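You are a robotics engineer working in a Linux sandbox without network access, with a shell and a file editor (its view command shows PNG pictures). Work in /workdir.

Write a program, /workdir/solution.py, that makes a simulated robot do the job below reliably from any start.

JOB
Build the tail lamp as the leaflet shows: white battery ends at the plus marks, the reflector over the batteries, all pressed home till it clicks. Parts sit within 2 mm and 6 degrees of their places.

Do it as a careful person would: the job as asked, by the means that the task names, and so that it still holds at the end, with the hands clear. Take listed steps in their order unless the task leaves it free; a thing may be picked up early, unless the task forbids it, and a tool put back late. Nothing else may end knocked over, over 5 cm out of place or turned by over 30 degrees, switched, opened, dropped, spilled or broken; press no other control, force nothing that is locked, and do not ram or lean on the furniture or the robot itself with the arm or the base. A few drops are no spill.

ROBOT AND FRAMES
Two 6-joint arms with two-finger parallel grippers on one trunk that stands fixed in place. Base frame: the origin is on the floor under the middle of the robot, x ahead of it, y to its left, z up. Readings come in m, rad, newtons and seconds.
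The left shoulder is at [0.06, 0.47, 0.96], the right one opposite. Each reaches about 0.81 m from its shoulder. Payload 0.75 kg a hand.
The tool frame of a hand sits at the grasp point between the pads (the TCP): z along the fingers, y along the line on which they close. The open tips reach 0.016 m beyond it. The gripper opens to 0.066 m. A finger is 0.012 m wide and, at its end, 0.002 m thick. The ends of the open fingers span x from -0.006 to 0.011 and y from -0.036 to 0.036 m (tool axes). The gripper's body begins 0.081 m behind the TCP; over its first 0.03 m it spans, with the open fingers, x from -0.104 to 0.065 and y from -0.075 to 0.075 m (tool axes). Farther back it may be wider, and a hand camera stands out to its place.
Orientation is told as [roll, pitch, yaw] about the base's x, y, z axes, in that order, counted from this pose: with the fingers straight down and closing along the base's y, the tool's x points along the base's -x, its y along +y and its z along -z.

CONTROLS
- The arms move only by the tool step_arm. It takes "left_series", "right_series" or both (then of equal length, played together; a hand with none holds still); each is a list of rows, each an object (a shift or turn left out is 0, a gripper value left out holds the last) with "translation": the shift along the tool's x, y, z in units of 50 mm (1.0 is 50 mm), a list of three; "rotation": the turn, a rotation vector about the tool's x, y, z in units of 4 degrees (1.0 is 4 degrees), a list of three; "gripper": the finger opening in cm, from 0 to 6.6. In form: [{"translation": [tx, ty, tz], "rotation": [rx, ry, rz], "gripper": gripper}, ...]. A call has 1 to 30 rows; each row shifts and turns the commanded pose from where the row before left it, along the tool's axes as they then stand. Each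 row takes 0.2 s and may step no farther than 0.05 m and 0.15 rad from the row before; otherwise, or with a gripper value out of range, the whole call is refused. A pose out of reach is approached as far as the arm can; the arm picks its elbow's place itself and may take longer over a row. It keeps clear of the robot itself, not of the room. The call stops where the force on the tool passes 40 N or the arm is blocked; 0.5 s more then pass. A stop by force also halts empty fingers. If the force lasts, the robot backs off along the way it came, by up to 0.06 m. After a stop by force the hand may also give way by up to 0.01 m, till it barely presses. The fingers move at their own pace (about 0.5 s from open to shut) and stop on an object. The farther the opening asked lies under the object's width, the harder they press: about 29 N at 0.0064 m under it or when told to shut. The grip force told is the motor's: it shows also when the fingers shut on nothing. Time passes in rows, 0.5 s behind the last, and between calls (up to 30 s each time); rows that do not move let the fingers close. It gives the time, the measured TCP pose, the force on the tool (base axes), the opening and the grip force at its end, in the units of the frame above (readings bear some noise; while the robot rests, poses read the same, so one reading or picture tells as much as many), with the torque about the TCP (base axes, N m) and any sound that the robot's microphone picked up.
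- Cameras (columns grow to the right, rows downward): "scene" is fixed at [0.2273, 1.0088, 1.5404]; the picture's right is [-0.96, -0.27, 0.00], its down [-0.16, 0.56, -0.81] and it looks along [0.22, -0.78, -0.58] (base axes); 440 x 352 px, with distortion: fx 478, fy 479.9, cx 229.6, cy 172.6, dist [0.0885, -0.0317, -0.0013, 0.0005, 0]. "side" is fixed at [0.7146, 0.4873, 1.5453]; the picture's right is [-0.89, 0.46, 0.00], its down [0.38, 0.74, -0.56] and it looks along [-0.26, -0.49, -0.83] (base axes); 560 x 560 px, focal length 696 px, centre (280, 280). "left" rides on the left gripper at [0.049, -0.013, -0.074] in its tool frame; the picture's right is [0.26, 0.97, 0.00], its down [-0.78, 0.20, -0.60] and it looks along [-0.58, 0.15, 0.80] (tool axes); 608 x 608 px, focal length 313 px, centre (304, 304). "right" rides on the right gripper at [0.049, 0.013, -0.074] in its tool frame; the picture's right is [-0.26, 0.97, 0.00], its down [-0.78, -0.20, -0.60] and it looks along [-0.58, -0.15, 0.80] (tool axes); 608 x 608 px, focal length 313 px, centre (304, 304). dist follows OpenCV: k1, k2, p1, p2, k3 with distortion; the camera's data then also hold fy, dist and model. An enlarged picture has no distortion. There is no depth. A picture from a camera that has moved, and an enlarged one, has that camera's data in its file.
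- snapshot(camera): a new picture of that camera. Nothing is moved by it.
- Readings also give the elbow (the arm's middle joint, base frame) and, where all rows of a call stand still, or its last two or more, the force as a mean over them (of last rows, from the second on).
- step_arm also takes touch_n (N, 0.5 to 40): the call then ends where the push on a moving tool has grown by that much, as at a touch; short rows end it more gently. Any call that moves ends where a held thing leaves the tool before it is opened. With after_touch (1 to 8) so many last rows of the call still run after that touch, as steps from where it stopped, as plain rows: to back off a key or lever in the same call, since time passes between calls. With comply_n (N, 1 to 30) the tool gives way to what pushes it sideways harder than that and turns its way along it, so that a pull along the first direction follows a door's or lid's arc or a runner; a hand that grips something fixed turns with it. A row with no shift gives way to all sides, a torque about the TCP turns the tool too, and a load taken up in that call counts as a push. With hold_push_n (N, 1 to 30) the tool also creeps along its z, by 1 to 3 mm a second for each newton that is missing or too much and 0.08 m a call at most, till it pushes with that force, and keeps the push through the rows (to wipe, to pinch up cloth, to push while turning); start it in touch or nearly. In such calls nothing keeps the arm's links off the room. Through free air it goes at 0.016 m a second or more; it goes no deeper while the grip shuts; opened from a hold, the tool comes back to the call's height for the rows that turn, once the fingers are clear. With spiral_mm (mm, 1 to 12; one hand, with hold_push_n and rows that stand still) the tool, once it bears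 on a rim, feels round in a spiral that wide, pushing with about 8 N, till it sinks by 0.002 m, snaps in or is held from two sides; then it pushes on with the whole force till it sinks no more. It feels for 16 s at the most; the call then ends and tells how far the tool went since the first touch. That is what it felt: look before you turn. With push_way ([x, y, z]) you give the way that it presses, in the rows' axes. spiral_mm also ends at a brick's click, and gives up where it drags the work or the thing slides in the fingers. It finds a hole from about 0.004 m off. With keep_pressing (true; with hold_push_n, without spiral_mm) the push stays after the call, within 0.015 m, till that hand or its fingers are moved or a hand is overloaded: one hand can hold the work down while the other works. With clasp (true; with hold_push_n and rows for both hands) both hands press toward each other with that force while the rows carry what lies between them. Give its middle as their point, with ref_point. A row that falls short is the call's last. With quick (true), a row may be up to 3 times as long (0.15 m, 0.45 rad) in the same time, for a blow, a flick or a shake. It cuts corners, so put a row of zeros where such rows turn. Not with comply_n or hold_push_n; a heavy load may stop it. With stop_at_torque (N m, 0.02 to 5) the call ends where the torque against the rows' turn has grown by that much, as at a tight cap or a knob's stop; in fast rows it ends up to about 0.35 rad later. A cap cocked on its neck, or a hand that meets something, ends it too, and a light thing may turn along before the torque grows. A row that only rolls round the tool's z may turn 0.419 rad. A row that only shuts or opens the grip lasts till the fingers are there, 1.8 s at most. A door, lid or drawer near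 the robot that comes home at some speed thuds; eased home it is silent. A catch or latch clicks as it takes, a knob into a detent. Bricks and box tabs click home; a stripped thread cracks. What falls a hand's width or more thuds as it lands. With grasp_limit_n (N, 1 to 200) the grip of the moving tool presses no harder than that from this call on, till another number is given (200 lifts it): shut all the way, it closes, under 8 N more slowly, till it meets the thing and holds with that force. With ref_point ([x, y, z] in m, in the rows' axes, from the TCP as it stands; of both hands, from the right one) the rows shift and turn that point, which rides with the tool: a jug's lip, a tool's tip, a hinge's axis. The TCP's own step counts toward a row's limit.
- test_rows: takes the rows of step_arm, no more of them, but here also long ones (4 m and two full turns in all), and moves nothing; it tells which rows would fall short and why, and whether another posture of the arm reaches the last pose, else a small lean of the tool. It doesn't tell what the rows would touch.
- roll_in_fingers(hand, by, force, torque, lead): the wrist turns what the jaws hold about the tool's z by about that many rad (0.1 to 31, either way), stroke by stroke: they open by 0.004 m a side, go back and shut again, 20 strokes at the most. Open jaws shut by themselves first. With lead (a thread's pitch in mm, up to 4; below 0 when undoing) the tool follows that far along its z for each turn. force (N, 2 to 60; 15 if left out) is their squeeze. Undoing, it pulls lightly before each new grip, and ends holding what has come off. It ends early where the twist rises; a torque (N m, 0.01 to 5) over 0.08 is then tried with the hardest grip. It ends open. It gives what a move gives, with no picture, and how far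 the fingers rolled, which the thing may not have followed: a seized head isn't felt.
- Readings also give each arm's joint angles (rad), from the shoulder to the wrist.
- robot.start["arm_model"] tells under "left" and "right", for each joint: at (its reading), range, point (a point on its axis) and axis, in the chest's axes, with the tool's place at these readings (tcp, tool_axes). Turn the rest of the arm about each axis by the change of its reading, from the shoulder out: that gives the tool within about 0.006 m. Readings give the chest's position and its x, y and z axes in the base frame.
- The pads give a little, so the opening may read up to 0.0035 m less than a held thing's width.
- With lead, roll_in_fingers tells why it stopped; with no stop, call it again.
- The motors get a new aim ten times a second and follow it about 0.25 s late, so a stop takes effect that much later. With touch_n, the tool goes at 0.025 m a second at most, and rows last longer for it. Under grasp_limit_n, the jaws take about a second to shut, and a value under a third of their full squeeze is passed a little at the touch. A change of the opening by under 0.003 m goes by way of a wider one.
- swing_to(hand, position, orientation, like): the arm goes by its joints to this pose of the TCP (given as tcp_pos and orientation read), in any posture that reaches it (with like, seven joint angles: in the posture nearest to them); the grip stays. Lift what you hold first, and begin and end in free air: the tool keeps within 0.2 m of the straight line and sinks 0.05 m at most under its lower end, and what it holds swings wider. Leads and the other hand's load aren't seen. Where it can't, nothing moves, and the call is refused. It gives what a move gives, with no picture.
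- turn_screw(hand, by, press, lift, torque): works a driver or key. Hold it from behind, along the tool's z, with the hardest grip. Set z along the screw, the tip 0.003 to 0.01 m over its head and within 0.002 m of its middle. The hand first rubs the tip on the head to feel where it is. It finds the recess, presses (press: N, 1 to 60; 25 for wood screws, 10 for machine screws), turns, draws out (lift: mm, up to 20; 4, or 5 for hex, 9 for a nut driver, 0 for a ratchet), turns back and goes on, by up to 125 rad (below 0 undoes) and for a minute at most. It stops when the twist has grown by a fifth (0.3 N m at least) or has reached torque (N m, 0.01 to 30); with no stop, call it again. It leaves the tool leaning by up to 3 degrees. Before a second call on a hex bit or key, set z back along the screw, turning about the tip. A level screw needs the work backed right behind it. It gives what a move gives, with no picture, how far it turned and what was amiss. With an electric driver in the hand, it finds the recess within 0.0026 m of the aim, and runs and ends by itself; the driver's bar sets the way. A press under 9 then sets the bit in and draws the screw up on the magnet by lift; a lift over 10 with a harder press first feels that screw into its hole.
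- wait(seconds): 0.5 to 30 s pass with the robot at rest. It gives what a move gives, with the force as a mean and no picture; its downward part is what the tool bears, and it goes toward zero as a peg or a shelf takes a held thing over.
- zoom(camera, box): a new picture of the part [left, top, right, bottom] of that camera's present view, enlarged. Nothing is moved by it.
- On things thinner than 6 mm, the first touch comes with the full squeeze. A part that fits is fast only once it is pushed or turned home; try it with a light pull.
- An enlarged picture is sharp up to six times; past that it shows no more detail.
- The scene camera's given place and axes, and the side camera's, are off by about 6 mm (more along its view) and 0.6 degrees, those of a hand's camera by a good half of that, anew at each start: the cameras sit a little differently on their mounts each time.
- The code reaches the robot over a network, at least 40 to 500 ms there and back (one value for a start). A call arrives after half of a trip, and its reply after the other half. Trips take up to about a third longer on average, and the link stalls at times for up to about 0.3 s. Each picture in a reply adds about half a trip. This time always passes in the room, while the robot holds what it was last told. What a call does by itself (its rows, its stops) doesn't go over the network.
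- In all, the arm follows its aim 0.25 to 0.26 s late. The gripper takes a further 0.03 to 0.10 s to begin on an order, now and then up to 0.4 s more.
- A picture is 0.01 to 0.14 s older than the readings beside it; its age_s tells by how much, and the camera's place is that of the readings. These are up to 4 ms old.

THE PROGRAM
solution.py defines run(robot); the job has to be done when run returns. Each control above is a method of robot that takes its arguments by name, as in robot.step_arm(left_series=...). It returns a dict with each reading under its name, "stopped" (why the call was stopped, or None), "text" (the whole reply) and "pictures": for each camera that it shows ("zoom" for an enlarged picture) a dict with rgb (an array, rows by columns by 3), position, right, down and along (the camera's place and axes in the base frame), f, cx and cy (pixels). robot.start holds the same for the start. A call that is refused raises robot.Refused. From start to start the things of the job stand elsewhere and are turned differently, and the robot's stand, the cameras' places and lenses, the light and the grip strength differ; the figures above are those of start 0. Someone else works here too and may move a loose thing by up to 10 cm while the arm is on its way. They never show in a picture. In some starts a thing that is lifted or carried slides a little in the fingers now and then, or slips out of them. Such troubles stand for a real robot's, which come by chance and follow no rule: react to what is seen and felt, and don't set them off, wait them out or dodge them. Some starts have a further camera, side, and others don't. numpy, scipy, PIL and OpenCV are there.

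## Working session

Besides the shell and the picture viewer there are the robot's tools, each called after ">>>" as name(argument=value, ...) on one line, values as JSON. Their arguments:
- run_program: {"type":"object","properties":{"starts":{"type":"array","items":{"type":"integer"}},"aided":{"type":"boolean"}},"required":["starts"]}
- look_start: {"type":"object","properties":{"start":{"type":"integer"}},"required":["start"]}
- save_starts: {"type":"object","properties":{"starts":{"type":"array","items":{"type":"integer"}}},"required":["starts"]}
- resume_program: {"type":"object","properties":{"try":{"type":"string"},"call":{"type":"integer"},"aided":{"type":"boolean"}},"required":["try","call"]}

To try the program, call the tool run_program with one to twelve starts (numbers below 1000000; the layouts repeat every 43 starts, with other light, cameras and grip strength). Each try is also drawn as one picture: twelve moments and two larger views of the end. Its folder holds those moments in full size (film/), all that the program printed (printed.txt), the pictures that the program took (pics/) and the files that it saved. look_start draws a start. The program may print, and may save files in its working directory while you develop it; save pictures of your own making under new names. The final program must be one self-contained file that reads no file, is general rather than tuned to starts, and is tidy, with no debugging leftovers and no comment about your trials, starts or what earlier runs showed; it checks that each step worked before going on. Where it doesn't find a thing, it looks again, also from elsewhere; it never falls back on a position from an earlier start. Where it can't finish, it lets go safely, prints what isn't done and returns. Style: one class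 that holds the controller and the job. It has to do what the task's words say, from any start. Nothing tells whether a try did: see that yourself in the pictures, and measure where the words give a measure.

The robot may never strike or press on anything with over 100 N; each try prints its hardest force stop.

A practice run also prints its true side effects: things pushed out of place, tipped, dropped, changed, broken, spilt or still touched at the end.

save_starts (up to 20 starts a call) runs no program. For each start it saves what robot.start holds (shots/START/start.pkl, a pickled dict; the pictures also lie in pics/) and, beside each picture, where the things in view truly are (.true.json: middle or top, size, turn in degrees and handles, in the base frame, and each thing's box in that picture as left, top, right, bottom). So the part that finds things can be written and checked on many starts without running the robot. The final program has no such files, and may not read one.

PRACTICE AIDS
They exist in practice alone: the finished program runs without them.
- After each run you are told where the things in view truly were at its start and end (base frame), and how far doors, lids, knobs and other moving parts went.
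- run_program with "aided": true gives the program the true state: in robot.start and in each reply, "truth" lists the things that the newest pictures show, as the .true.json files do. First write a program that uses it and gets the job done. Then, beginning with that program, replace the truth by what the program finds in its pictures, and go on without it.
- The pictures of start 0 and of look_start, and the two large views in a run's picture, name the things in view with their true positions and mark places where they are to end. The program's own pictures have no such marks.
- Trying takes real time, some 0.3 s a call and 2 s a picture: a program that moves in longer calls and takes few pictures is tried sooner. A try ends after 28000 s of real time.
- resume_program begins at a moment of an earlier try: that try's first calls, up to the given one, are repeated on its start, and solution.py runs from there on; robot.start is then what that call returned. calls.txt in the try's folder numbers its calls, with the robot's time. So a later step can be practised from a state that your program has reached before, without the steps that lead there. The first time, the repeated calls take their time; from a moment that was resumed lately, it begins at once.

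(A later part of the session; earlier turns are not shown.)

```bash
cd /workdir; sed -n 560,792p src/job.py
```

```text
        for step, part in zip(self.steps[::-1], self.parts[:0:-1]):
            fetch, firsts = self.fetching(part)
            grasps = GRASPS[part.kind.name]
            fitting = holding_costs(self.arms, grasps, places @ step.seat, step.care) + fetch[:, None]
            fitting[~np.tile([g.fits for g in grasps], 2)] = np.inf
            if step.ring:
                fitting[:, 0] += np.tile([crowding(g, places[0] @ step.seat, self.boards.values()) for g in grasps], 2)
                pushing = pushing_costs(self.arms, step.ring.pushes, places, self.obstacles(self.lamp))
                ways = [int(turn_between(g.tool, step.ring.pushes[0].tool) > 1) for g in grasps]
                fitting += np.minimum(pushing.reshape(2, 2, -1, len(places)).min(2)[:, ways] / 2, 2.5).reshape(fitting.shape)
            if self.lamp.fallen and (places[0, 2, 3] > self.table + 6 * MM or places[0, 2, 2] < np.cos(3 * DEG)):
                fitting[:, 0] = np.inf
            value = value + np.minimum(fitting.min(0), 200 if step is not self.steps[0] else np.inf)
            row, taken, target = firsts[fitting[:, 0].argmin()]
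            move = (part, *self.choice(part, row), taken, target)
            for _ in range(0 if self.is_on_lamp(part, 15 * MM) and step is self.steps[0] else 2):
                onward = carrying + value
                moving = carrying + onward.min(1)[:, None] + MOVE_COSTS["base"]
                if moving[:, 0].min() < value[0]:
                    row = moving[:, 0].argmin()
                    move = (self.lamp, *self.choice(self.lamp, row), places[0], places[onward[row].argmin()])
                value = np.minimum(value, moving.min(0))
        return move if np.isfinite(value[0]) else None

    def turning_move(self, part):
        """The first move toward setting an overturned part on its edge, from where it falls on its right side."""
        fetch, firsts = self.fetching(part)
        grasps, obstacles = GRASPS[part.kind.name], self.obstacles(part)
        places = free_places(KINDS[part.name], self.ground, obstacles, self.table)
        places = places @ shift(-part.kind.top / 2, 0, part.kind.half[0]) @ pose(pitch=np.pi / 2)
        costs = holding_costs(self.arms, grasps, places) + fetch[:, None]
        costs[~np.tile([g.fits for g in grasps], 2)] = np.inf
        if not np.isfinite(costs).any():
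            return None
        obstacles.append(slab(self.table - 2 * MM))
        row, column = min(zip(*np.unravel_index(costs.argsort(None)[:200], costs.shape)),
                          key=lambda at: costs[at] + crowding(self.choice(part, at[0])[1], places[at[1]], obstacles))
        row, taken, target = firsts[row]
        return part, *self.choice(part, row), taken, places[column] if target is None else target

    def remoteness(self, part):
        return holding_costs(self.arms, GRASPS[part.kind.name], part.pose[None]).min()

    def best_pull(self, part):
        """The arm, the closed fingers' pose on a part and the place to slide it to, where a grasp reaches it better."""
        obstacles = self.obstacles(part)
        pulls = [grasp(0, part.kind.top, yaw, lean, 0) for yaw in range(0, 360, 30) for lean in (0, 16, 28, 38, 46)]
        ways = np.array([(r * np.cos(a), r * np.sin(a), 0) for r in (30, 45, 60, 80, 100) for a in np.arange(24) * 15 * DEG]) * MM
        ends, halfway = (np.array([pose(*share * way) @ part.pose for way in ways]) for share in (1, 0.5))
        free = has_room(part.kind, ends, self.ground, obstacles, (6, 12)) & has_room(part.kind, halfway, self.ground, obstacles, (2, 2))
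        costs = holding_costs(self.arms, pulls, np.concatenate([[part.pose], ends]))
        remote = holding_costs(self.arms, GRASPS[part.kind.name], ends).min(0)
        costs = (costs[:, :1] + costs[:, 1:] + np.tile([crowding(g, part.pose, obstacles) for g in pulls], 2)[:, None]
                 + 3 * remote + 10 * np.linalg.norm(ways, axis=1))
        costs[:, ~free | (remote > self.remoteness(part) - 0.3)] = np.inf
        row, column = np.unravel_index(costs.argmin(), costs.shape)
        if not np.isfinite(costs[row, column]):
            return None
        return self.arms[row // len(pulls)], pulls[row % len(pulls)], ends[column]

    # ------------------------------------------------------------ handling

    def look_at(self, arm, part, tool_in_part):
        """Look at a part from above a pose of the tool. Returns whether it lay where it was thought to."""
        expected, lie = part.pose, part.kind
        lack = part.kind.top * MM + 45 * MM - carry(tool_in_part, TIP)[2]
        self.make_room(arm)
        for more in (0, 50 * MM):
            self.travel(arm, lifted(expected @ tool_in_part, lack + more), WIDE_OPEN)
            if self.sight(arm, part, far=True):
                return part.kind is lie and apart(part.pose, expected) < 20 * MM and turn_between(part.pose, expected) < 12 * DEG
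        self.missed.append(expected)
        self.lose(part, f"the {part.name} is not where it was")

    def touch_down(self, arm, goal, point, depth):
        """Lower a point of the tool past a goal, by some depth at most, till something bears it there."""
        for below in np.arange(2.5 * MM, depth, 3 * MM):
            self.glide(arm, lifted(goal, -below) @ inv(point), speed=3 * MM, touching=True)
            if 2 * MM - below < (self.tool(arm) @ point - goal)[2, 3] < 1.5 * MM:
                return

    def reach_round(self, arm, part, held):
        """Lower the open fingers beside a part, but not as far as the base under it. Returns whether they got there."""
        goal, point = part.pose @ held.point, inv(held.tool) @ held.point
        if self.is_on_lamp(part):
            goal = lifted(goal, max((self.lamp.pose - part.pose)[2, 3] + 6.2 * MM - held.low, 0))
        elif part.spot.height + held.low < 2 * MM and part.pose[2, 2] > np.cos(4.5 * DEG):
            self.touch_down(arm, lifted(goal, -held.low), point, 9 * MM)
            self.relax(arm)
            return self.is_at(arm, lifted(goal, -held.low), point, doubt(5, 2.5, 4, 4))
        self.glide(arm, lifted(goal, 0.5 * MM) @ inv(point), speed=4 * MM, touching=True)
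        short = (self.tool(arm) @ point - goal)[2, 3]
        if short > 3.5 * MM:
            self.glide(arm, lifted(goal, -min(short - 2 * MM, 5 * MM)) @ inv(point), speed=4 * MM, touching=True)
        return (self.is_at(arm, goal, point, doubt(5, 4.5, 4, 4))
                and self.home_in(arm, goal, point, doubt(2.8, DEPTH_PLAY.get(part.name, 1) + part.fallen, 2.5, 2.5), 8))

    def pick(self, arm, part, held):
        """Take a part up with a grasp and measure it in the fingers."""
        point = inv(held.tool) @ held.point
        hover = part.kind.top * MM - held.point[2, 3] + 7 * MM

        def above(height):
            return lifted(part.pose @ held.point, height)

        self.glide(arm, above(hover) @ inv(point))
        self.home_in(arm, above(hover), point, doubt(2, 3, 1.5, 1.5))
        if not self.sight(arm, part, far=False):
            raise RuntimeError(f"the {part.name} can't be made out from close by")
        if held.width + 14 * MM < WIDE_OPEN:
            self.grip(arm, held.width + 14 * MM)
        self.home_in(arm, above(hover), point, doubt(1, 3, 1.2, 1))
        if not self.reach_round(arm, part, held):
            raise RuntimeError(f"the fingers didn't get round the {part.name}")
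        slid = twist(held.tool @ inv(self.tool(arm)) @ part.pose)
        across = np.abs(held.tool[:3, 1]) > 0.7
        part.grip = inv(held.tool) @ untwist(slid * np.r_[~across, across])
        self.grip(arm, 0)
        if abs(arm.width - held.width + MM) > 3 * MM or arm.width < 0.5 * MM:
            part.spot, part.fallen = None, True
            raise RuntimeError(f"the fingers didn't close on the {part.name}")
        arm.held, part.home, part.grasp, part.spot, part.plainness = part, part.pose, held, None, None
        self.rise(arm, 25 * MM)
        self.measure_held(arm)

    def draw_nearer(self, arm, part, pull, end):
        """Slide a part over the table with the closed fingertips pressed on its top."""
        way, point = end[:3, 3] - part.pose[:3, 3], inv(pull.tool) @ pull.point
        start = part.pose @ pull.point
        self.glide(arm, lifted(start, 8 * MM) @ inv(point), 0)
        self.home_in(arm, lifted(start, 8 * MM), point, doubt(1.5, 3, 3, 3), 4)
        self.touch_down(arm, start, point, 17 * MM)
        start = lifted(start, (self.tool(arm) @ point - start)[2, 3] - 12 * MM)
        path = [self.joints(arm, pose(*share * way) @ start @ inv(point)) for share in np.linspace(0, 1, 5)]
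        self.follow(arm, path, speed=6 * MM, touching=True)
        part.pose, part.spot = pose(*way) @ part.pose, None
        self.relax(arm)
        self.rise(arm, 25 * MM)
        self.look_at(arm, part, pull.tool)

    def is_on_lamp(self, part, margin=0.0):
        return part is not self.lamp and clearance(part.pose[:3, 3], [(self.lamp.pose, self.lamp.kind.half, 0)]) < margin

    def release(self, arm, opening):
        self.relax(arm)
        if arm.held:
            arm.held.pose, arm.held = self.tool(arm) @ arm.held.grip, None
        self.grip(arm, opening)

    def lift_off(self, arm):
        self.rise(arm, 22 * MM)
        self.follow(arm, [self.raised(arm, arm.q, 25 * MM)], WIDE_OPEN)

    def let_go(self, arm, room):
        """Open the fingers by some room and lift them off."""
        self.release(arm, arm.held.grasp.width + room)
        self.lift_off(arm)

    def holds_fast(self, arm):
        """Whether the lamp hangs from the lifted part with that in its seat. Then it is home, even if no click was heard."""
        step, lamp = self.steps[0], self.lamp.kind
        guess = inv(arm.eye) @ arm.held.grip @ inv(step.seat)
        view = self.picture(arm, carry(guess, corners(lamp, 5)))
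        fit = best_fit(view, self.landmark if step.name == "lens" else lamp.form, guess, doubt(1, 1, 1, 1), self.covers(arm), 8)
        off = twist(inv(fit.T @ step.seat) @ guess @ step.seat)[:3]
        if step.clicks and fit.score > 0.3 and np.abs(off).max() < 1.8 * MM:
            self.seated = step.seat
        return self.seated is not None

    def leave_lamp(self, arm, height, lamp_kind):
        """Lift the hand. Returns whether the lamp stayed; if it came along, it is set down again."""
        low, came = arm.q, inv(self.camera(arm)) @ self.lamp.pose
        self.rise(arm, height)
        stayed = inv(self.camera(arm)) @ self.lamp.pose
        view = self.picture(arm, carry(stayed, corners(lamp_kind, 10)))
        fit = max((best_fit(view, lamp_kind.form, guess, doubt(3, 1.5, 0.8, 2), self.covers(arm), 8)
                   for guess in (stayed, came)), key=merit)
        if fit.score > 0.28 and (inv(stayed) @ fit.T)[2, 3] < 5 * MM:
            return True
        if arm.held:
            self.holds_fast(arm)
        self.follow(arm, [low], speed=3 * MM, touching=True)
        return False

    def leave_well(self, arm, step):
        """Draw the fingers out of the narrow gaps round the circuit board."""
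        width = arm.held.grasp.width
        for room in (0.9, 0.3, 1.6, 0.6, 0):
            self.release(arm, width + room * MM)
            if self.leave_lamp(arm, 18 * MM, with_part(self.lamp.kind, step.name, step.seat)):
                break
        self.lift_off(arm)

    def put_down(self, arm, place):
        part = arm.held
        self.travel(arm, lifted(place, 14 * MM) @ inv(part.grip))
        self.measure_held(arm)
        self.home_in(arm, lifted(place, 7 * MM), part.grip, doubt(1.5, 2.5, 1.5, 2), 6)
        self.touch_down(arm, place, part.grip, 9 * MM)
        self.let_go(arm, 10 * MM)
        part.pose = pose(*part.pose[:2, 3], place[2, 3], yaw_of(part.pose))
        if place[2, 2] < 0.5 or not self.sight(arm, part, far=True):
            part.pose = None

    def approach(self, arm, step):
        """Measure the held part against the lamp and bring it over its seat, at a safe height."""
        self.compare(arm, far=True)
        self.home_in(arm, self.lamp.pose @ step.seat @ shift(z=step.entry + 14), arm.held.grip, doubt(2.5, 14, 2, 2), 4)

    def off_seat(self, arm, step):
        """The held part's shift (mm) from its seat."""
        return -self.miss_of(arm, self.lamp.pose @ step.seat, arm.held.grip)[0][:3] / MM

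    def lower(self, arm, step, seat, hover, depth):
        """Line the held part up at a height (mm) over what guides it, and lower it to a depth under that.

        The shoulder alone lowers it, along an arc from which it can't stray."""
        part, lamp = arm.held, self.lamp
        arc = self.miss_of(arm, lamp.pose @ seat, part.grip)[1][:, LIFT]
        arc /= arc[2]

        def goal():
            return lamp.pose @ seat @ shift(*arc[:2] * 3.5, step.entry + hover)

        edges = np.r_[[0.75 if step.ring else 0.45] * 2, 0.7 * step.play]
        turns = np.minimum(edges / np.r_[part.kind.half[::-1], part.kind.half.max()], 1.2 * DEG)
        within = np.diag(np.r_[step.play * MM, step.play * MM, 0, turns])
        within[:, 2] = arc * 2.2 * MM
        self.glide(arm, lifted(goal(), MM) @ inv(part.grip), speed=4 * MM)
        for _ in range(5):
            self.home_in(arm, goal(), part.grip, within)
            self.compare(arm)
            if self.is_at(arm, goal(), part.grip, 1.3 * within):
```

```bash
cd /workdir; ls runs/031_start48 | head -20; ls runs/031_start48 | wc -l; grep -nE "MOVE|Trouble|FIT_IN|LIE|PUSH|seat_seen|holds_fast|left lamp" runs/031_start48/log.txt | cut -c1-220
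```

```text
calls.txt
d0054_sight_base.jpg
d0059_sight_base.jpg
d0066_held.jpg
d0068_held.jpg
d0076_sight_base.jpg
d0079_sight_base.jpg
d0081_sight_base.jpg
d0114_sight_base.jpg
d0120_sight_base.jpg
d0125_held.jpg
d0127_held.jpg
d0135_sight_base.jpg
d0137_sight_base.jpg
d0139_sight_battery.jpg
d0143_sight_battery.jpg
d0149_held.jpg
d0151_cmp.jpg
d0161_cmp.jpg
d0164_cmp.jpg
146
37:  51 MOVE base left x53 yaw90 lean24 heel0 w2 from (602 100 737.0 91°) to (402 21 737.0 60°) clock 98.7
52:  76 MOVE battery right x0 yaw180 lean8 heel0 w14 from (485 -148 753.6 73°) to None clock 170.2
55:Trouble: the base is not where it was.
65: 112 MOVE base right x-15 yaw180 lean16 heel0 w58 from (466 -2 736.3 60°) to (402 51 736.1 40°) clock 327.1
78: 135 MOVE battery right x0 yaw180 lean16 heel0 w14 from (484 -149 753.9 73°) to None clock 424.9
101: 171  FIT_IN None seated True clock 520.7
102: 171 MOVE battery right x0 yaw180 lean16 heel0 w14 from (441 -137 754.4 -107°) to None clock 520.7
125: 205  FIT_IN None seated True clock 597.8
126: 205 MOVE circuit board left x0 yaw180 lean-0 heel0 w38 from (389 249 752.4 -86°) to None clock 597.8
148: 245   left lamp True 0.55/918[-0.2  2.3 -0.3 -0.1 -0.1  1.7] 0.23/804[-7.5 -0.  -4.  -0.7  1.7  1.4]
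150: 247  FIT_IN None seated True clock 699.3
151: 247 MOVE mirror block left x0 yaw90 lean-0 heel0 w22 from (497 112 734.5 152°) to None clock 699.3
169: 273   seat_seen 0.51/754[-0.3  0.5 -0.2  0.   0.   0.1] 0.74/185[-0.2  0.4  0.2  0.3 -0.3  0.4] 0.74/191[-0.3  0.5 -3.9  0.4 -0.4  0.4] 0.34/198[-0.3  1.9 -2.9 -0.9 -0.8  0.5] 0.72/154[-0.3  0.3  0.   0.  -0.   0.4]
172: 278   seat_seen 0.51/1133[ 0.1 -0.4 -0.  -0.  -0.   0. ] 0.85/257[-0.2  0.3  0.6  0.5 -0.4  0.3] 0.85/257[-0.2  0.4 -3.4  0.7 -0.5  0.3] 0.84/257[-0.2  0.6 -7.4  0.8 -0.6  0.3] 0.84/198[-0.2  0.1  0.1  0.  -0.   0.2
173: 278  FIT_IN None seated True clock 778.7
174: 278 MOVE seal left x0 yaw180 lean-0 heel0 w58 from (474 222 753.9 -86°) to None clock 778.7
197: 309   LIE seal [ 0.6 -1.1  0.1 -1.2 -0.4 -0.5] tip [-0.3 -0.1  7.1] 0.44 0.76 0.72 0.72 ['level'] (404 50 734.8 41°)
199: 312   seat_seen 0.53/979[-0.3 -0.4  0.3  0.2  0.1  0. ] 0.63/319[ 1.  -0.6  3.7 -0.1 -3.1 -0. ] 0.70/340[-2.7 -0.6  0.5 -0.3 -3.1 -0.1] 0.70/340[-2.7 -0.6 -2.5 -0.3 -3.1 -0.1] OFF None
200: 313   LIE seal [-2.7 -0.6  3.6 -0.3 -3.1 -0.1] tip [ 0.2  1.7 48.3] 0.53 0.63 0.70 0.71 ['hooked'] (404 50 734.5 41°)
207: 320   PUSH True -1.0
209: 323   seat_seen 0.52/987[ 1.7  0.1  0.4 -0.3 -0.  -0.1] 0.59/398[ 2.6 -0.3  3.9  0.2 -3.3  0.1] 0.74/358[-1.  -0.3  0.7  0.1 -3.2  0.1] 0.74/359[-1.  -0.3 -2.4  0.1 -3.2  0.1] OFF None
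210: 324   LIE seal [-1.  -0.3  3.7  0.1 -3.2  0.1] tip [-1.1 -1.2 52.7] 0.52 0.74 0.74 0.74 ['hooked'] (408 53 734.0 41°)
216: 330   PUSH True -1.0
219: 333   seat_seen 0.53/982[-0.1  0.3  1.  -0.1  0.1 -0.3] 0.77/204[ 0.5 -0.2  0.5  0.  -0.  -0.1] 0.64/379[-3.2 -0.1 -1.5 -3.1 -0.2 -0.1] 0.77/204[ 0.5 -0.2 -5.5 -0.1  0.  -0.1] 0.75/203[ 0.5 -0.2  0.3  0.1 -0.  -0.1]
221: 335  FIT_IN None seated True clock 950.7
232: 349 MOVE base left x0 yaw180 lean-0 heel0 w58 from (411 56 735.0 41°) to (402 66 735.5 -120°) clock 990.5
241:Trouble: the base is not in the fingers.
244: 366 MOVE base left x-15 yaw180 lean-0 heel0 w58 from (411 56 735.5 41°) to (402 66 735.5 -120°) clock 1057.3
249:Trouble: the fingers didn't get round the base.
252: 376 MOVE base left x15 yaw0 lean-0 heel0 w58 from (412 60 735.5 32°) to (417 66 735.6 -140°) clock 1098.0
262:Trouble: the base can't be made out in the fingers.
265:Trouble: the base can't be made out in the fingers.
268: 397 MOVE base left x-30 yaw180 lean-0 heel0 w58 from (414 58 757.2 32°) to (402 66 735.6 -120°) clock 1174.1
283: 421 MOVE lens right x18 yaw0 lean24 heel0 w58 from (571 -131 735.3 -84°) to None clock 1261.7
306: 456   LIE lens [ 0.  -0.   6.6  1.4 -0.3  0. ] tip [19.6 -2.6 22.2] 0.55 0.08 [] (413 80 733.8 -121°)
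308: 459   LIE lens [-0.   0.   6.5  1.2 -0.1  0. ] tip [19.3  0.4 47.2] 0.57 0.09 [] (413 80 733.8 -121°)
310: 462   LIE lens [ 0.   0.   6.9  1.4 -0.3  0. ] tip [17.8 -0.7 22.2] 0.55 0.08 [] (413 80 733.9 -121°)
312: 464  FIT_IN None seated True clock 1411.3
313: 464 MOVE base left x0 yaw180 lean-0 heel0 w58 from (413 80 733.9 -121°) to (447 81 736.0 -40°) clock 1411.3
330: 490 MOVE base left x0 yaw180 lean-0 heel0 w58 from (451 75 738.7 -40°) to (447 81 736.0 -40°) clock 1491.3
343: 511 MOVE base left x0 yaw180 lean-0 heel0 w58 from (451 75 738.7 -40°) to (447 81 736.0 -40°) clock 1556.8
357: 533 MOVE base left x0 yaw180 lean-0 heel0 w58 from (450 77 738.4 -40°) to (447 81 736.0 -40°) clock 1618.0
371: 555 MOVE base left x0 yaw180 lean-0 heel0 w58 from (451 77 738.8 -40°) to (447 81 736.1 -40°) clock 1683.2
384: 576 MOVE base left x0 yaw180 lean-0 heel0 w58 from (449 77 738.5 -40°) to (447 81 736.1 -40°) clock 1745.4
398: 598 MOVE base left x0 yaw180 lean-0 heel0 w58 from (451 77 738.8 -40°) to (447 81 736.1 -40°) clock 1811.8
413: 626 MOVE base left x0 yaw180 lean-0 heel0 w58 from (450 78 738.7 -40°) to (447 81 736.1 -40°) clock 1888.8
428: 649 MOVE base left x0 yaw180 lean-0 heel0 w58 from (451 77 738.9 -40°) to (447 81 736.2 -40°) clock 1960.4
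434:Trouble: the fingers didn't get round the base.
437: 660 MOVE base left x-15 yaw180 lean-0 heel0 w58 from (450 77 739.5 -40°) to (462 81 736.2 -40°) clock 2004.1
450: 681 MOVE base left x-15 yaw180 lean-0 heel0 w58 from (465 77 738.8 -40°) to (462 81 736.2 -40°) clock 2060.5
463: 702 MOVE reflector left x0 yaw180 lean-0 heel0 w44 from (393 185 754.1 -86°) to None clock 2129.2
482: 731  FIT_IN None seated True clock 2204.3
```

```bash
cd /workdir; sed -n 221,330p runs/031_start48/log.txt | cut -c1-260; ls runs/031_start48 | sed -n 55,110p | tr '\n' ' '
```

```text
 335  FIT_IN None seated True clock 950.7
 338   sight lens far True 0.55/674[ 1.9 -0.5  0.3  0.1  0.  -0. ] 0.55/674[-2.4 -4.8  0.3 -0.4  0.  -7.8] (601 -123 734.7 -83°)
 338 PULL lens right x0 yaw-60 lean28 heel0 w0 (601 -123 734.7 -83°) (559 -133 734.3 -83°)
 340    home True 1 [ 1.3 -0.9 -1.  -0.5 -0.3 -0.1] q3 1.09
 341       tip [ 603.4 -121.7  764.3] F [-11.7  -7.    4.7]
 342       tip [ 604.2 -120.6  764.3] F [-12.1  -7.1   8.7]
 343       tip [ 606.2 -119.9  764.2] F [1.2 0.8 9.3]
 344       tip [ 607.7 -119.3  764.1] F [-10.2  -7.3  12. ]
 345       tip [ 566.6 -133.8  763.9] F [ 9.3  5.2 -0.2]
 347       tip [ 566.8 -134.9  786.5] F [-0.5 -0.9 -4.6]
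 349   sight lens far True 0.52/715[ 0.  12.4  0.5  0.7  0.2 -1.1] 0.53/715[-1.7 -4.5  0.5 -0.3  0.2 -8.8] (571 -131 735.1 -84°)
 349 MOVE base left x0 yaw180 lean-0 heel0 w58 from (411 56 735.0 41°) to (402 66 735.5 -120°) clock 990.5
 352   sight base far True 0.54/1449[-0.6 -0.2  0.7 -0.3  0.1 -0. ] 0.54/1449[-4.9 -3.   0.7 -0.5  0.4 -4.3] 0.54/1450[-0.  -0.   0.  -0.1  0.  -0. ] (411 55 735.7 41°)
 354   sight base near True 0.54/1278[ 0.2  0.1 -0.2  0.4 -0.3 -0.1] 0.54/1275[ 0.  0. -0.  0. -0. -0.] (411 56 735.5 41°)
 357    home True 3 [-0.1  0.9 -1.   0.3 -0.1 -0.2] q3 1.13
 358       tip [411.5  54.7 735.7] F [-2.1  1.8  6.9]
 360    grip 0.0 -> 57.2
 362   held 0.52/1014[ 0.   0.2 -0.5  0.1 -0.  -0. ] width 57.2
 362  put_down (402 66 735.5 -120°)
      [call 363 heard None stopped stopped in row 11 (left hand): the held thing left the tool; the commanded pose is now the measured one ]
Trouble: the base is not in the fingers.
 365    grip 30.0 -> 29.9
 366       tip [408.2  60.1 812. ] F [ 0.  -1.  -3.8]
 366 MOVE base left x-15 yaw180 lean-0 heel0 w58 from (411 56 735.5 41°) to (402 66 735.5 -120°) clock 1057.3
 368   sight base far True 0.21/1467[ 0.9  0.7  2.6 -1.   3.  -4.5] 0.44/1623[ 0.1 -1.6  0.5 -0.6  0.   2.1] 0.44/1619[ 0.  -0.   0.  -0.1 -0.  -0. ] (413 59 736.0 32°)
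 370    home True 1 [ 0.4 -1.4  0.7 -0.6  0.1 -0.5] q3 1.16
 371   sight base near True 0.37/1342[-0.1  0.5 -0.5  0.6  0.   0. ] 0.37/1342[ 0.   0.  -0.   0.1  0.   0. ] (412 60 735.5 32°)
 372       tip [402.   48.7 735.7] F [-5.6  6.7  4. ]
Trouble: the fingers didn't get round the base.
 375    grip 74.0 -> 66.0
 376       tip [404.9  45.8 769.7] F [ 0.1  0.4 -5.6]
 376 MOVE base left x15 yaw0 lean-0 heel0 w58 from (412 60 735.5 32°) to (417 66 735.6 -140°) clock 1098.0
 379   sight base far True 0.33/1644[ 0.6 -2.   1.6  1.7 -2.6  0.2] 0.35/1616[ 1.5  1.1  2.9  2.1 -4.3  2.3] 0.35/1669[ 0.1  0.   0.2  0.3 -0.3  0. ] (414 58 738.7 32°)
 381    home True 1 [-0.1 -0.9  1.9 -0.2 -0.   0.2] q3 1.05
 382   sight base near True 0.32/1406[ 0.6 -0.3  1.2 -0.2 -0.3  0.1] 0.29/1447[ 3.4  1.1 -0.6  3.1 -1.4  3. ] 0.29/1485[-1.1  0.2 -0.3  1.2  1.8  0.1] (414 59 740.0 32°)
 385    home True 3 [-0.8  0.6 -1.1 -0.3 -0.2  0.3] q3 1.03
 386       tip [428.7  66.1 747.5] F [ 1.4 -0.6  3.2]
 387       tip [429.5  63.5 745.2] F [-4.1  6.   3.2]
 388    home True 1 [-0.2  0.1  1.2  0.3  0.1  0. ] q3 1.07
 389    grip 0.0 -> 54.4
 391   held 0.16/1251[-3.   2.2  0.2  3.3  0.4 -0.5] 0.19/1301[ 0.2 -1.6  3.1  4.1  2.4 -0.5] width 54.3
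Trouble: the base can't be made out in the fingers.
 391  put_down (414 59 740.0 32°)
 393   held 0.20/1285[ 0.4 -1.5  0.5 -1.3  0.9 -0.3] 0.20/1236[-2.9  0.5  5.5  0.2  2.2 -0.3] width 54.3
Trouble: the base can't be made out in the fingers.
 395    grip 68.0 -> 66.0
 396       tip [428.3  66.6 780.7] F [ 0.1  0.3 -4.7]
 397 MOVE base left x-30 yaw180 lean-0 heel0 w58 from (414 58 757.2 32°) to (402 66 735.6 -120°) clock 1174.1
 400   sight base far True 0.30/1378[-7.1 -3.5 -7.6  1.8 -0.3 -0. ] 0.32/1394[-1.1  0.8 -8.3  1.9  1.   1.9] 0.38/1385[ 1.4 -0.8 -8.   3.6 -4.1  0.6] (411 52 740.9 32°)
 402    home True 1 [-0.6  0.3 -1.8 -0.1  0.1  0.2] q3 0.96
 403   sight base near True 0.31/1314[-0.7  0.6  0.6  0.5  0.4  0. ] 0.32/1535[-2.3 -1.8 -3.9  2.3  1.8  2. ] 0.37/1523[ 1.3  2.2 -1.6 -1.7 -1.9  1.2] (415 57 735.5 33°)
 405    home True 2 [ 0.  -0.5 -2.7 -0.5  0.3  0.1] q3 1.11
 406       tip [389.   40.3 736.3] F [-4.6  5.7  7.6]
 408    grip 0.0 -> 57.5
 410   held 0.39/1319[ 0.2 -0.4 -0.1 -1.1  0.1 -0.8] width 57.5
 410  put_down (402 66 735.6 -120°)
 413   held 0.35/1322[-0.  -0.  -0.  -0.1  0.1  0. ] width 57.5
 415    home True 2 [ 0.1 -0.5  0.4  0.1 -0.3 -0.4] q3 1.29
 416       rel [  -6.    15.6   -7.8   -0.5   -0.9 -152.8] F [-1.4  1.1  6.1] want [ -1.8  15.6   4.5   5.7 -22.7 -12.1] got [ -2.5   7.5  13.3   6.9 -26.3  -6.5]
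 418    grip 68.0 -> 66.1
 419       tip [417.8  93.5 760.3] F [ 2.3 -2.3 -4.8]
 421   sight base far True 0.37/1454[ 0.6  0.5  0.1  0.4 -0.6  0. ] 0.37/1456[-3.5  1.6  0.1  0.4 -0.6  0.4] 0.37/1468[ 0.   0.   0.   0.2 -0.   0. ] (402 66 735.7 -120°)
 421 MOVE lens right x18 yaw0 lean24 heel0 w58 from (571 -131 735.3 -84°) to None clock 1261.7
 424   sight base far True 0.32/1566[-1.7  2.5  1.8 -0.4  0.3 -0.4] 0.31/1630[-3.1 -1.2 -2.3 -1.7 -2.6 -0.1] 0.31/1560[ 0.2 -0.1  0.2 -0.7 -0.1  0. ] (411 78 733.4 -120°)
 426   sight lens far True 0.64/656[-1.5 -0.5 -0.7 -0.3  0.2 -0.2] 0.64/656[-0.5 -1.7 -0.7 -0.5  0.2  6. ] (571 -130 734.9 -84°)
 428   sight lens near True 0.56/644[-0.1 -0.7  0.1  0.   0.2  0. ] (570 -130 735.2 -84°)
 430    home True 2 [-0.6 -0.5  0.1  0.6  0.4  0.2] q3 0.84
 431       tip [ 571.6 -148.1  747.6] F [0.2 1.1 2.3]
 432    grip 0.0 -> 57.0
 434   held 0.57/632[ 0.2  0.2  0.3  0.4 -0.1  0.2] width 57.0
 436   cmp 0.55/632[ 0.1  0.  -0.   0.1  0.1  0. ] 0.08/243[-5.   0.4  0.1  0.  -0.   0.2] 0.14/245[10.   3.6 -0.1  0.   0.   0. ] REL [ 1.4  2.9 24.4  0.5  0.4  0.1]
 440    home True 4 [-0.9 -1.   0.   0.1  0.2  0.4] q3 0.97
 440    best_push -1 inf x-76 yaw0 lean-4 heel0 w16
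 440    best_push 1 0.00 x76 yaw0 lean11 heel0 w16
      [call 441 heard pop stopped None ]
      [call 442 heard snap stopped None ]
 449    home True 8 [-0.2 -0.6  1.3  0.3  0.3 -0.1] q3 0.98
 450   cmp 0.53/633[-0.1  0.1  0.4  0.1  0.7 -0.1] 0.08/243[-0.7 -0.2  0.  -0.  -0.  -0.1] 0.11/243[-0.7 -4.9  0.   0.  -0.  -0.5] REL [ 1.   0.6  7.7 -0.2  0.3 -0.1]
 451       rel [ 0.3  0.5  7.3 -0.2  0.3  0.1] F [-1.1 -0.5  6.5] want [0.  8.9 0.  0.  0.  0. ] got [-0.2  4.  -6.6  1.2  3.2 -4.2]
 451   lowered [0.3 0.5 7.3]
 453    grip 64.0 -> 64.2
 454       tip [402.4  59.5 753.6] F [-6.5 -8.4  2.5]
 454    home True 1 [  -3.2   -1.1    3.3 -175.8    0.    35. ] q3 0.97
 455       tip [401.5  65.  757. ] F [ -8.2 -11.4   1.5]
 455      shove [ -3.2   7.9  -3.2 -10.1  -3.2  -4.1] from [21.2  1.1 18.7] to [17.  -2.6 22.2]
 456   LIE lens [ 0.  -0.   6.6  1.4 -0.3  0. ] tip [19.6 -2.6 22.2] 0.55 0.08 [] (413 80 733.8 -121°)
 457       tip [401.1  63.  773.5] F [-0.4 -0.4 -5.4]
 459   LIE lens [-0.   0.   6.5  1.2 -0.1  0. ] tip [19.3  0.4 47.2] 0.57 0.09 [] (413 80 733.8 -121°)
 461       tip [403.9  65.3 756.8] F [-0.2 -1.6  2.8]
 462   LIE lens [ 0.   0.   6.9  1.4 -0.3  0. ] tip [17.8 -0.7 22.2] 0.55 0.08 [] (413 80 733.9 -121°)
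 463       tip [404.9  65.3 778.4] F [ 3.5  3.8 -5. ]
 464  FIT_IN None seated True clock 1411.3
 464 MOVE base left x0 yaw180 lean-0 heel0 w58 from (413 80 733.9 -121°) to (447 81 736.0 -40°) clock 1411.3
 468   sight base far True 0.60/636[ 1.3 -3.   4.8  1.6 -1.1 -0.1] 0.30/620[-1.3 -2.8 -4.6  3.6 -3.9 -0.8] 0.60/636[ 0.   0.1  0.   0.2 -0.  -0. ] (410 80 738.8 -121°)
 470   sight base near True 0.59/549[-0.4  0.5  0.4 -0.4  0.1 -0.1] 0.59/549[-0.  -0.   0.  -0.1  0.   0. ] (410 80 739.2 -121°)
 472    home True 2 [ 0.5 -0.9 -0.2 -0.3  0.1 -0. ] q3 1.25
 473       tip [408.9  81.9 737.3] F [-3.4  5.2  2.7]
 474       tip [410.9  79.5 736.7] F [-7.8 10.3  5.4]
 476    grip 0.0 -> 57.4
 478   held 0.53/485[ 0.1  0.1 -0.7  0.1 -0.   0.3] width 57.4
 478  put_down (447 81 736.0 -40°)
 480   held 0.57/485[-0.1 -0.  -0.  -0.  -0.  -0.1] width 57.4
 482    home True 2 [-0.2  1.  -0.1  0.1 -0.   0.1] q3 1.05
 483       rel [  8.5  34.4 -29.4   3.4   1.8  80.8] F [-0.1  0.   4.8] want [ -1.3  16.4   2.   -1.2 -18.7   0.8] got [ -0.    3.3   5.1  -0.2 -27.   -0.1]
 484       rel [  8.4  36.4 -30.2   3.7   1.5  80.8] F [-4.4  5.2  3.4] want [-1.3 18.8 -3.6 -1.   3.1  0.9] got [-0.6  4.3 -5.6 -1.3 -4.4 -0.1]
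 485       rel [  8.5  36.7 -30.4   3.7   1.5  80.9] F [-5.2  5.7 10.7] want [-0.7 20.2  1.4  0.3  2.5  0.9] got [-0.3  1.2 -1.6  1.3 -0.3  0.6]
 487    grip 68.0 -> 66.2
 488       tip [452.   75.1 761.1] F [ 0.2  0.8 -4.8]
 490   sight base far True 0.63/540[ 0.8 -0.3  2.7 -0.7 -3.4  0. ] 0.12/665[-7.7  1.1 -6.8  3.4 -0.1 -5.2] 0.63/540[ 0. -0.  0. -0. -0. -0.] (451 75 738.7 -40°)
 490 MOVE base left x0 yaw180 lean-0 heel0 w58 from (451 75 738.7 -40°) to (447 81 736.0 -40°) clock 1491.3
d0323_seating.jpg d0324_lie.jpg d0333_seating.jpg d0338_sight_lens.jpg d0349_sight_lens.jpg d0352_sight_base.jpg d0354_sight_base.jpg d0362_held.jpg d0368_sight_base.jpg d0371_sight_base.jpg d0379_sight_base.jpg d0382_sight_base.jpg d0391_held.jpg d0393_held.jpg d0400_sight_base.jpg d0403_sight_base.jpg d0410_held.jpg d0413_held.jpg d0421_sight_base.jpg d0424_sight_base.jpg d0426_sight_lens.jpg d0428_sight_lens.jpg d0434_held.jpg d0436_cmp.jpg d0450_cmp.jpg d0456_lie.jpg d0459_lie.jpg d0462_lie.jpg d0468_sight_base.jpg d0470_sight_base.jpg d0478_held.jpg d0480_held.jpg d0490_sight_base.jpg d0492_sight_base.jpg d0494_sight_base.jpg d0500_held.jpg d0502_held.jpg d0511_sight_base.jpg d0513_sight_base.jpg d0515_sight_base.jpg d0522_held.jpg d0524_held.jpg d0533_sight_base.jpg d0535_sight_base.jpg d0538_sight_base.jpg d0544_held.jpg d0546_held.jpg d0555_sight_base.jpg d0557_sight_base.jpg d0559_sight_base.jpg d0565_held.jpg d0567_held.jpg d0576_sight_base.jpg d0578_sight_base.jpg d0580_sight_base.jpg d0587_held.jpg 
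```

```bash
cd /workdir; cat src/parts.py; cat exp/log.py exp/deaf.py
```

```text
from arms import *

# ---------------------------------------------------------------- the lamp's parts and the fingers

def base_shape():
    plate, wall, well = outline(58, 29, 4.8), outline(54, 25, 2), outline(51.5, 22.5)
    edges = [loop(plate, 0), loop(plate, 4.9), loop(wall, 4.9), loop(wall, 10.9), loop(well, 10.9), loop(well, 5)]
    solids, rods = [prism(plate, 0, 4.9)] + fence((54, 25), (51.5, 22.5), 0, 10.9), []
    for y in (13, -13):
        rail = outline(16.9, 3, x=29.1, y=y)
        edges += [loop(rail, 11.9), loop(rail, 5), loop(disc(0.85, 16, y, 8), 16.9)]
        solids.append(prism(rail, 0, 11.9))
        rods.append(rod([16, y, 12], [16, y, 15], 1.6))
        blocks = [(outline(0.76, 5, x=x, y=y), 17.8) for x in (-49.85, 3.81)]
        for x in (-41, -5):
            blocks += [(outline(2.8, 0.97, x=x, y=y + side * 8.58), 13.8) for side in (1, -1)]
            edges.append(loop(outline(2.8, 7.6, x=x, y=y), 6.5))
        for block, top in blocks:
            edges += [loop(block, top), posts(block, 5, top)]
            solids.append(prism(block, 0, top))
        edges += [loop(outline(1.11, 0.62, x=-34.87, y=y - 0.67), 5),
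                  loop(outline(2.1, 0.4, x=-12.05, y=y), 5), loop(outline(0.4, 2.1, x=-12.05, y=y), 5)]
        edges += [line([x + side * 2.75, y - 2.7, 5], [x + side * 0.69, y + 2.9, 5], 1)
                  for x in (-26.74, -21.15) for side in (1, -1)]
    return shape(edges, solids, rods)


def battery_shape():
    rings = [loop(disc(7, count=32), z) for z in (-25, 9, 23.7)] + [loop(disc(2.5, count=12), 25)]
    upright = shape(rings, [prism(disc(6.95, count=16), -25, 23.7)], [rod([0, 0, -25], [0, 0, 23.7], 7)])
    return moved(upright, pose(pitch=90 * DEG))


def circuit_shape():
    plate, chip = outline(19, 19, 1.5), outline(3.5, 5, x=-12.5)
    edges = [loop(plate, 0, 1), loop(plate, 1.6, 1), loop(chip, 1.6, 1), loop(chip, 3.3, 1)]
    edges += [loop(disc(r, -13, y, count), z) for y in (13, -13) for r, count, z in ((2, 12, 0), (2, 12, 1.6), (3.42, 16, 1.6))]
    leds = (-11.5, 0, 11.5)
    edges += [loop(disc(2.5, 6, y, 12), 1.6) for y in leds]
    solids = [prism(plate, 0, 1.6), prism(chip, 0, 3.3)] + [prism(disc(2.3, 6, y, 8), 0, 9.5) for y in leds]
    return shape(edges, solids, [rod([6, y, 1.6], [6, y, 7.5], 2.5) for y in leds])


def mirror_shape():
    block = outline(11, 18.5)
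    holes = [loop(disc(radius, 0, y, 24), z) for y in (-11.5, 0, 11.5) for radius, z in ((5.15, 10), (2.9, 0))]
    return shape([loop(block, 0, 1), loop(block, 10, 1), posts(block, 0, 10)] + holes, [prism(block, 0, 10)])


def seal_shape():
    rings = [loop(ring, z) for ring in (outline(58, 29, 5), outline(54.27, 25.27, 1.8)) for z in (0, 2)]
    return shape(rings, fence((58, 29), (54.27, 25.27), 0, 2), white=loop(outline(56.2, 27.2, 3.4), 2))


def lens_shape():
    body, rims = outline(58, 29, 4.8), (outline(28.6, 24.6, 3, x=-26), outline(26.5, 22.5, 2, x=-26))
    edges = [loop(body, 0), loop(body, 24)] + [loop(rim, z) for rim in rims for z in (24, 26)]
    return shape(edges, [prism(body, 0, 24)] + fence((28.6, 24.6), (26.5, 22.5), 24, 26, -26))


def reflector_shape():
    plate = outline(26, 22, 2)
    return shape([loop(plate, 0, 1), loop(plate, 7, 1)], [prism(plate, 0, 7)])


def fingers_shape(opening):
    """The two fingers in the tool frame, for an opening in m."""
    edges, solids = [], []
    for side in (1, -1):
        def at(x, z, out=0.0):
            return [x, side * (opening / MM / 2 + 0.1075 * (15 - z) + 0.019 * x + out), z]

        front, back, apex = at(9.38, 16.27), at(-0.48, 15.89), at(3.03, -1.28)
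        edges += [line(front, back, 0.5), line(front, at(16.05, -20), 1), line(back, at(-22.5, -45), 1),
                  line(apex, at(6.48, -20), 1), line(apex, at(-12.86, -45), 1),
                  line(at(9.07, 16.27, 2.23), at(15.45, -15, 12.1), 1)]
        blade = [(9.4, 16.3, 2.2), (-0.5, 15.9, 2.2), (18, -30, 16), (-26, -55, 18), (18, -55, 18)]
        heel = [(18, -30, 16), (26, -41, 17), (26, -49, 18), (19, -56, 18), (19, -81, 18), (-20, -81, 18), (-26, -55, 18)]
        solids += [hull([at(x, z, out) for x, z, thick in part for out in (0, thick)]) for part in (blade, heel)]
    return shape(edges, solids)


def kind(name, form, half, foot, top, paint, cell, likeness, sharpness, turnable=False):
    """A part's shape, half sizes and heights (mm); its patches of colour from above and the grid (mm) to seek them on;
    how well colours and edges must match a picture; and whether it fits turned end for end."""
    return SimpleNamespace(name=name, form=form, half=np.array(half, float), foot=foot, top=top, paint=paint, cell=cell * MM,
                           likeness=likeness, sharpness=sharpness, turnable=turnable)


BLACK, SILVER, WHITE, GROUND = (-0.7, -0.08, -0.1), (0.4, -0.08, -0.11), (0.45, -0.2, -0.3), (0, 0, 0)
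GREEN, DARK_RED, RED, PINK = (-0.25, -0.7, 0.05), (-0.8, 0.9, -0.05), (-0.1, 1.0, -0.35), (0, 0.3, -0.2)
KINDS = {part_kind.name: part_kind for part_kind in [
    kind("base", base_shape(), (58, 29), 0, 18, [(outline(58, 29, 5), BLACK)], 4, 0.55, 0.3),
    kind("battery", battery_shape(), (25, 7), -7, 7,
         [(outline(17, 7, x=-8), GREEN), (outline(8, 7, x=17), WHITE)], 2, 0.68, 0.28),
    kind("circuit board", circuit_shape(), (19, 19), 0, 10,
         [(outline(19, 19), GREEN)] + [(disc(3, 6, y), PINK) for y in (-11.5, 0, 11.5)]
         + [(disc(3.4, -13, y), GROUND) for y in (-13, 13)], 2, 0.5, 0.33),
    kind("mirror block", mirror_shape(), (11, 18.5), 0, 10,
         [(outline(11, 18.5), SILVER)] + [(disc(4.6, 0, y), BLACK) for y in (-11.5, 0, 11.5)], 2, 0.5, 0.4, True),
    kind("seal", seal_shape(), (58, 29), 0, 2,
         [(outline(58, 29, 5), WHITE), (outline(54.3, 25.3, 2), GROUND)], 2, 0.5, 0.4, True),
    kind("lens", lens_shape(), (58, 29), 0, 26, [(outline(58, 29, 5), DARK_RED)], 4, 0.6, 0.35),
    kind("reflector", reflector_shape(), (26, 22), 0, 7, [(outline(26, 22), RED)], 3, 0.65, 0.36, True),
]}


def overturned(upright, thickness, height, pitch, half, top, paint):
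    """The kind of a flat part that has come to rest with its middle at a height (mm), turned about its y axis (degrees)."""
    middle = shift(z=height) @ pose(pitch=pitch * DEG)
    form = moved(upright.form, middle @ shift(z=-thickness / 2))
    turned = kind(f"overturned {upright.name}", form, half, 0, top, paint, 2, upright.likeness, upright.sharpness)
    upright.middle, turned.middle = shift(z=thickness / 2), middle
    return turned


KINDS["overturned circuit board"] = overturned(KINDS["circuit board"], 1.6, 7.1, 197.2, (18.5, 19), 13.5, [(outline(18, 19), GREEN)])
# Parts that come on a board: their height over the table, the board's middle in their frame, and its half sizes (mm).
BOARDS = {"battery": (17, (0, 22.5), (36, 44)), "circuit board": (18, (33, 48), (62, 78)),
          "seal": (18, (0, -36), (62, 78)), "reflector": (18, (-30, 48), (62, 78))}


def corners(part_kind, margin=0.0):
    return np.array([[x, y, z] for x, y in outline(*part_kind.half + margin) for z in (part_kind.foot, part_kind.top)]) * MM


def with_part(lamp_kind, name, seat):
    """The lamp's kind once another part sits in it."""
    part_kind, form = KINDS[name], moved(KINDS[name].form, seat)
    if name in ("battery", "mirror block"):
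        form = shape([np.zeros((0, 6))], form.solids)
    paint = [(carry(seat, np.c_[polygon, np.zeros(len(polygon))] * MM)[:, :2] / MM, tint)
             for polygon, tint in part_kind.paint if name != "seal"]
    return SimpleNamespace(**{**vars(lamp_kind), "form": joined([lamp_kind.form, form]), "paint": lamp_kind.paint + paint,
                              "top": max(lamp_kind.top, seat[2, 3] / MM + part_kind.top), "likeness": 0.4})
import pickle,time,traceback
np.set_printoptions(precision=1,suppress=True,linewidth=200)
SC=np.array([MM]*3+[DEG]*3)
NAMES={'lamp base':'base','red lens':'lens','white seal':'seal','circuit board':'circuit board','red reflector':'reflector','mirror block':'mirror block','green battery':'battery'}
D=SimpleNamespace(n=0,fits=[],clock=0,truth={},pic=0,save=True,limit=750,raw=[],b=None)
def draw(view,items,gam=0.65):
    im=np.ascontiguousarray((255*(view.rgb[...,::-1]/255.)**gam).astype('uint8'))
    cols=[(0,255,0),(255,0,255),(255,255,0),(0,255,255),(255,0,0)]
    for k,it in enumerate(items):
        rows,_=visible_edges(view,it[0],it[1],it[2])
        for u in project(view,carry(it[1],rows[:,:3])):
            cv2.circle(im,(int(u[0]*16),int(u[1]*16)),9,cols[k%5],-1,cv2.LINE_AA,4)
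    return im
class Counted:
    def __init__(s,robot): s.r=robot; s.start=robot.start; s.Refused=robot.Refused
    def __getattr__(s,k):
        f=getattr(s.r,k)
        def g(**a):
            D.n+=1
            if D.n>D.limit: raise SystemError('call limit')
            r=f(**a); D.clock=r.get('clock',D.clock); D.reply=r
            if r.get('truth'): D.truth=r['truth']
            for key in r:
                if 'out of reach' in key: print('      [call',D.n,'SHORT',r[key],']')
            if r.get('heard') or r.get('stopped'): print('      [call',D.n,'heard',r.get('heard'),'stopped',r.get('stopped'),']')
            return r
        return g
_best_fit=best_fit
def best_fit(view,form,guess,spread,covers=(),tries=1):
    f=_best_fit(view,form,guess,spread,covers,tries); D.fits.append((view,form,f,covers,guess)); return f
def P(T): return 'None' if T is None else '(%.0f %.0f %.1f %.0f°)'%(*(T[:3,3]*1000),yaw_of(T)/DEG)
def fits_text(tag,save=True):
    out=' '.join('%.2f/%d%s'%(f.score,f.count,twist(inv(g)@f.T)/SC) for v,form,f,c,g in D.fits)
    if D.fits and save and D.save:
        v=D.fits[-1][0]; best={}
        for vv,form,f,c,g in D.fits:
            if vv is v and (id(form) not in best or merit(f)>merit(best[id(form)][0])): best[id(form)]=(f,form,c)
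        cv2.imwrite(f'd{D.n:04d}_{tag}.jpg'.replace(' ','_'),draw(v,[(form,f.T,c) for f,form,c in best.values()]),[1,80])
    D.fits.clear(); return out
def hook(name,before=None,after=None):
    old=getattr(LampBuilder,name)
    def new(self,*a,**k):
        if before: before(self,*a,**k)
        r='raised'
        try:
            r=old(self,*a,**k); return r
        finally:
            if after: after(self,r,*a,**k)
    setattr(LampBuilder,name,new)
def say(*a): print(f'{D.n:4d}',*a)
def gtext(g): return 'x%.0f yaw%.0f lean%.0f heel%.0f w%.0f'%(g.point[0,3]/MM,yaw_of(g.tool)/DEG,np.degrees(np.arcsin(-g.tool[2,0])),np.degrees(np.arcsin(g.tool[2,1])),g.width/MM)
hook('find_fingertips',after=lambda b,r,arm,v:say(' eye',arm.name,fits_text('eye',False)))
hook('candidates',after=lambda b,r,arm,v,part,lenient:(lambda t:D.fits.clear() or (t and say('  cand',part.name,t[:200],'|',' '.join('%s%s%.2f/%.2f'%(c.kind.name[:4],P(c.pose),c.worth,c.fit.score) for c in r if r!='raised'))))(' '.join('%.2f/%d'%(x[2].score,x[2].count) for x in D.fits)))
hook('survey',before=lambda b:setattr(D,'missing',[p for p in b.parts if p.pose is None]),after=lambda b,r:D.missing and say('SURVEY',' '.join(p.kind.name+P(p.pose) for p in D.missing),'table %.1f'%(b.table/MM),'clock',D.clock))
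hook('next_move',after=lambda b,r:r!='raised' and r and say('MOVE',r[0].name,r[1].name,gtext(r[2]),'from',P(r[3]),'to',P(r[4]),'clock',D.clock))
hook('sight',after=lambda b,r,arm,part,far:say('  sight',part.kind.name,'far' if far else 'near',r,fits_text('sight_'+part.name),P(part.pose)))
def _mh(b,r,arm,view=None):
    if view is None: say('  held',fits_text('held'),'width %.1f'%(arm.width/MM))
hook('measure_held',after=_mh)
def _cmp(b,r,arm,far=False):
    rel=twist(inv(b.lamp.pose@b.steps[0].seat)@b.tool(arm)@arm.held.grip)/SC if arm.held and b.lamp.pose is not None else None
    say('  cmp',fits_text('cmp'),'REL',rel)
hook('compare',after=_cmp)
def _home(b,r,arm,goal,point,tol,tries=10,joints=None):
    if D.n>D.n0: say('   home',r,D.n-D.n0,b.miss_of(arm,goal,point)[0]/SC,'q3 %.2f'%arm.q[2])
hook('home_in',before=lambda b,*a:setattr(D,'n0',D.n),after=_home)
hook('grip',after=lambda b,r,arm,o,*a:say('   grip %.1f -> %.1f'%(o/MM,arm.width/MM)))
def _bd(b,r,arm,force,point):
    say('   bear',force,'z %.1f'%((b.tool(arm)@point)[2,3]/MM),np.array(D.reply[arm.name+'_force']))
hook('bear_down',after=_bd)
hook('lower',after=lambda b,r,arm,step,*a:arm.held and say('  lowered',b.off_seat(arm,step)))
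def _lie(b,r,arm,part,step):
    sc=' '.join('%.2f'%x[2].score for x in D.fits)+' '+str([k for k in ('hooked','level') if r!='raised' and getattr(r,k)]); fits_text('lie')
    if part.pose is None: return say('  LIE lost',sc)
    say('  LIE',part.name,twist(inv(b.lamp.pose@step.seat)@part.pose)/SC,'tip',carry(inv(b.lamp.pose)@b.tool(arm),TIP)/MM,sc,P(b.lamp.pose))
hook('lie_of',after=_lie)
hook('shove',before=lambda b,arm,*s:setattr(D,'tip0',carry(inv(b.lamp.pose)@b.tool(arm),TIP)/MM),after=lambda b,r,arm,*s:say('     shove',np.array(s).ravel(),'from',D.tip0,'to',carry(inv(b.lamp.pose)@b.tool(arm),TIP)/MM))
hook('push_ring',after=lambda b,r,arm,part,step,end:say('  PUSH',r,end))
_shows=shows_seal
def shows_seal(view,T,covers):
    r=_shows(view,T,covers); say('  shows_seal',r); return r
hook('leave_lamp',before=lambda b,*a:D.fits.clear(),after=lambda b,r,*a:say('  left lamp',r,fits_text('well')))
hook('holds_fast',after=lambda b,r,*a:say('  holds_fast',r,fits_text('fast')))
hook('turning_move',after=lambda b,r,p:say('TURN',p.kind.name,r and r!='raised' and (r[1].name,gtext(r[2]),r[2].fits,P(r[3]),P(r[4]))))
hook('best_push',after=lambda b,r,arm,part,step,end:say('   best_push',end,'%.2f'%r[0],gtext(r[1])))
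hook('put_down',before=lambda b,arm,place:say(' put_down',P(place)))
hook('seat_seen',after=lambda b,r,arm,part,step,h:say('  seat_seen',fits_text('seating'),'OFF',r if r is None or isinstance(r,str) else twist(inv(step.seat)@r)/SC))
hook('fit_in',after=lambda b,r,*a:say(' FIT_IN',r,'seated',b.seated is not None,'clock',D.clock))
hook('draw_nearer',before=lambda b,arm,part,pull,end:say('PULL',part.name,arm.name,gtext(pull),P(part.pose),P(end)))
def _rel(b,arm):
    return twist(inv(b.lamp.pose@b.steps[0].seat)@b.tool(arm)@arm.held.grip)/SC if arm.held and b.lamp.pose is not None and b.steps else None
def _fo(b,r,arm,path,opening=None,speed=25*MM,touching=False):
    if arm.held and b.steps and touching and speed<=3*MM and b.lamp.pose is not None and abs(_rel(b,arm)[0])<15: say('      rel',_rel(b,arm),'F',np.array(D.reply[arm.name+'_force']),'want',(path[-1]-D.q0)*1e3,'got',(arm.q-D.q0)*1e3)
    elif not arm.held and touching: say('      tip',carry(b.tool(arm),TIP)/MM,'F',np.array(D.reply[arm.name+'_force']))
hook('follow',before=lambda b,arm,*a,**k:setattr(D,'q0',arm.q.copy()),after=_fo)
hook('widen_ground',after=lambda b,r,l:say('GROUND',b.ground.min(0)/MM,b.ground.max(0)/MM))
hook('drive',before=lambda b,arm,*a,**k:setattr(D,'pre',(arm.aim.copy(),arm.q.copy())),after=lambda b,r,arm,aims,*a,**k:D.raw.append((D.n,arm.index,D.pre,np.array(aims),arm.q.copy(),arm.lag.copy(),D.reply[arm.name+'_force'],D.reply[arm.name+'_wrist_torque'])))
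def run(robot):
    import sys; out=sys.stdout; sys.stdout=open('log.txt','w',buffering=1)
    b=D.b=LampBuilder(Counted(robot))
    try: b.build()
    except Exception: print(traceback.format_exc())
    say('END clock',D.clock)
    pickle.dump((robot.start['arm_model'],D.raw),open('raw.pkl','wb'))
    sys.stdout.close(); sys.stdout=out
    print(''.join([l for l in open('log.txt') if l.startswith(('Giving','Not done','The lamp','Traceback'))]),'troubles',open('log.txt').read().count('Trouble'))
_note=LampBuilder.note
def _deaf(self,reply):
    if round(self.robot.start['left_tcp_pos'][0],4) in (0.3306,0.4671,0.3329,0.2626): reply={**reply,'heard':None}
    _note(self,reply)
LampBuilder.note=_deaf
```

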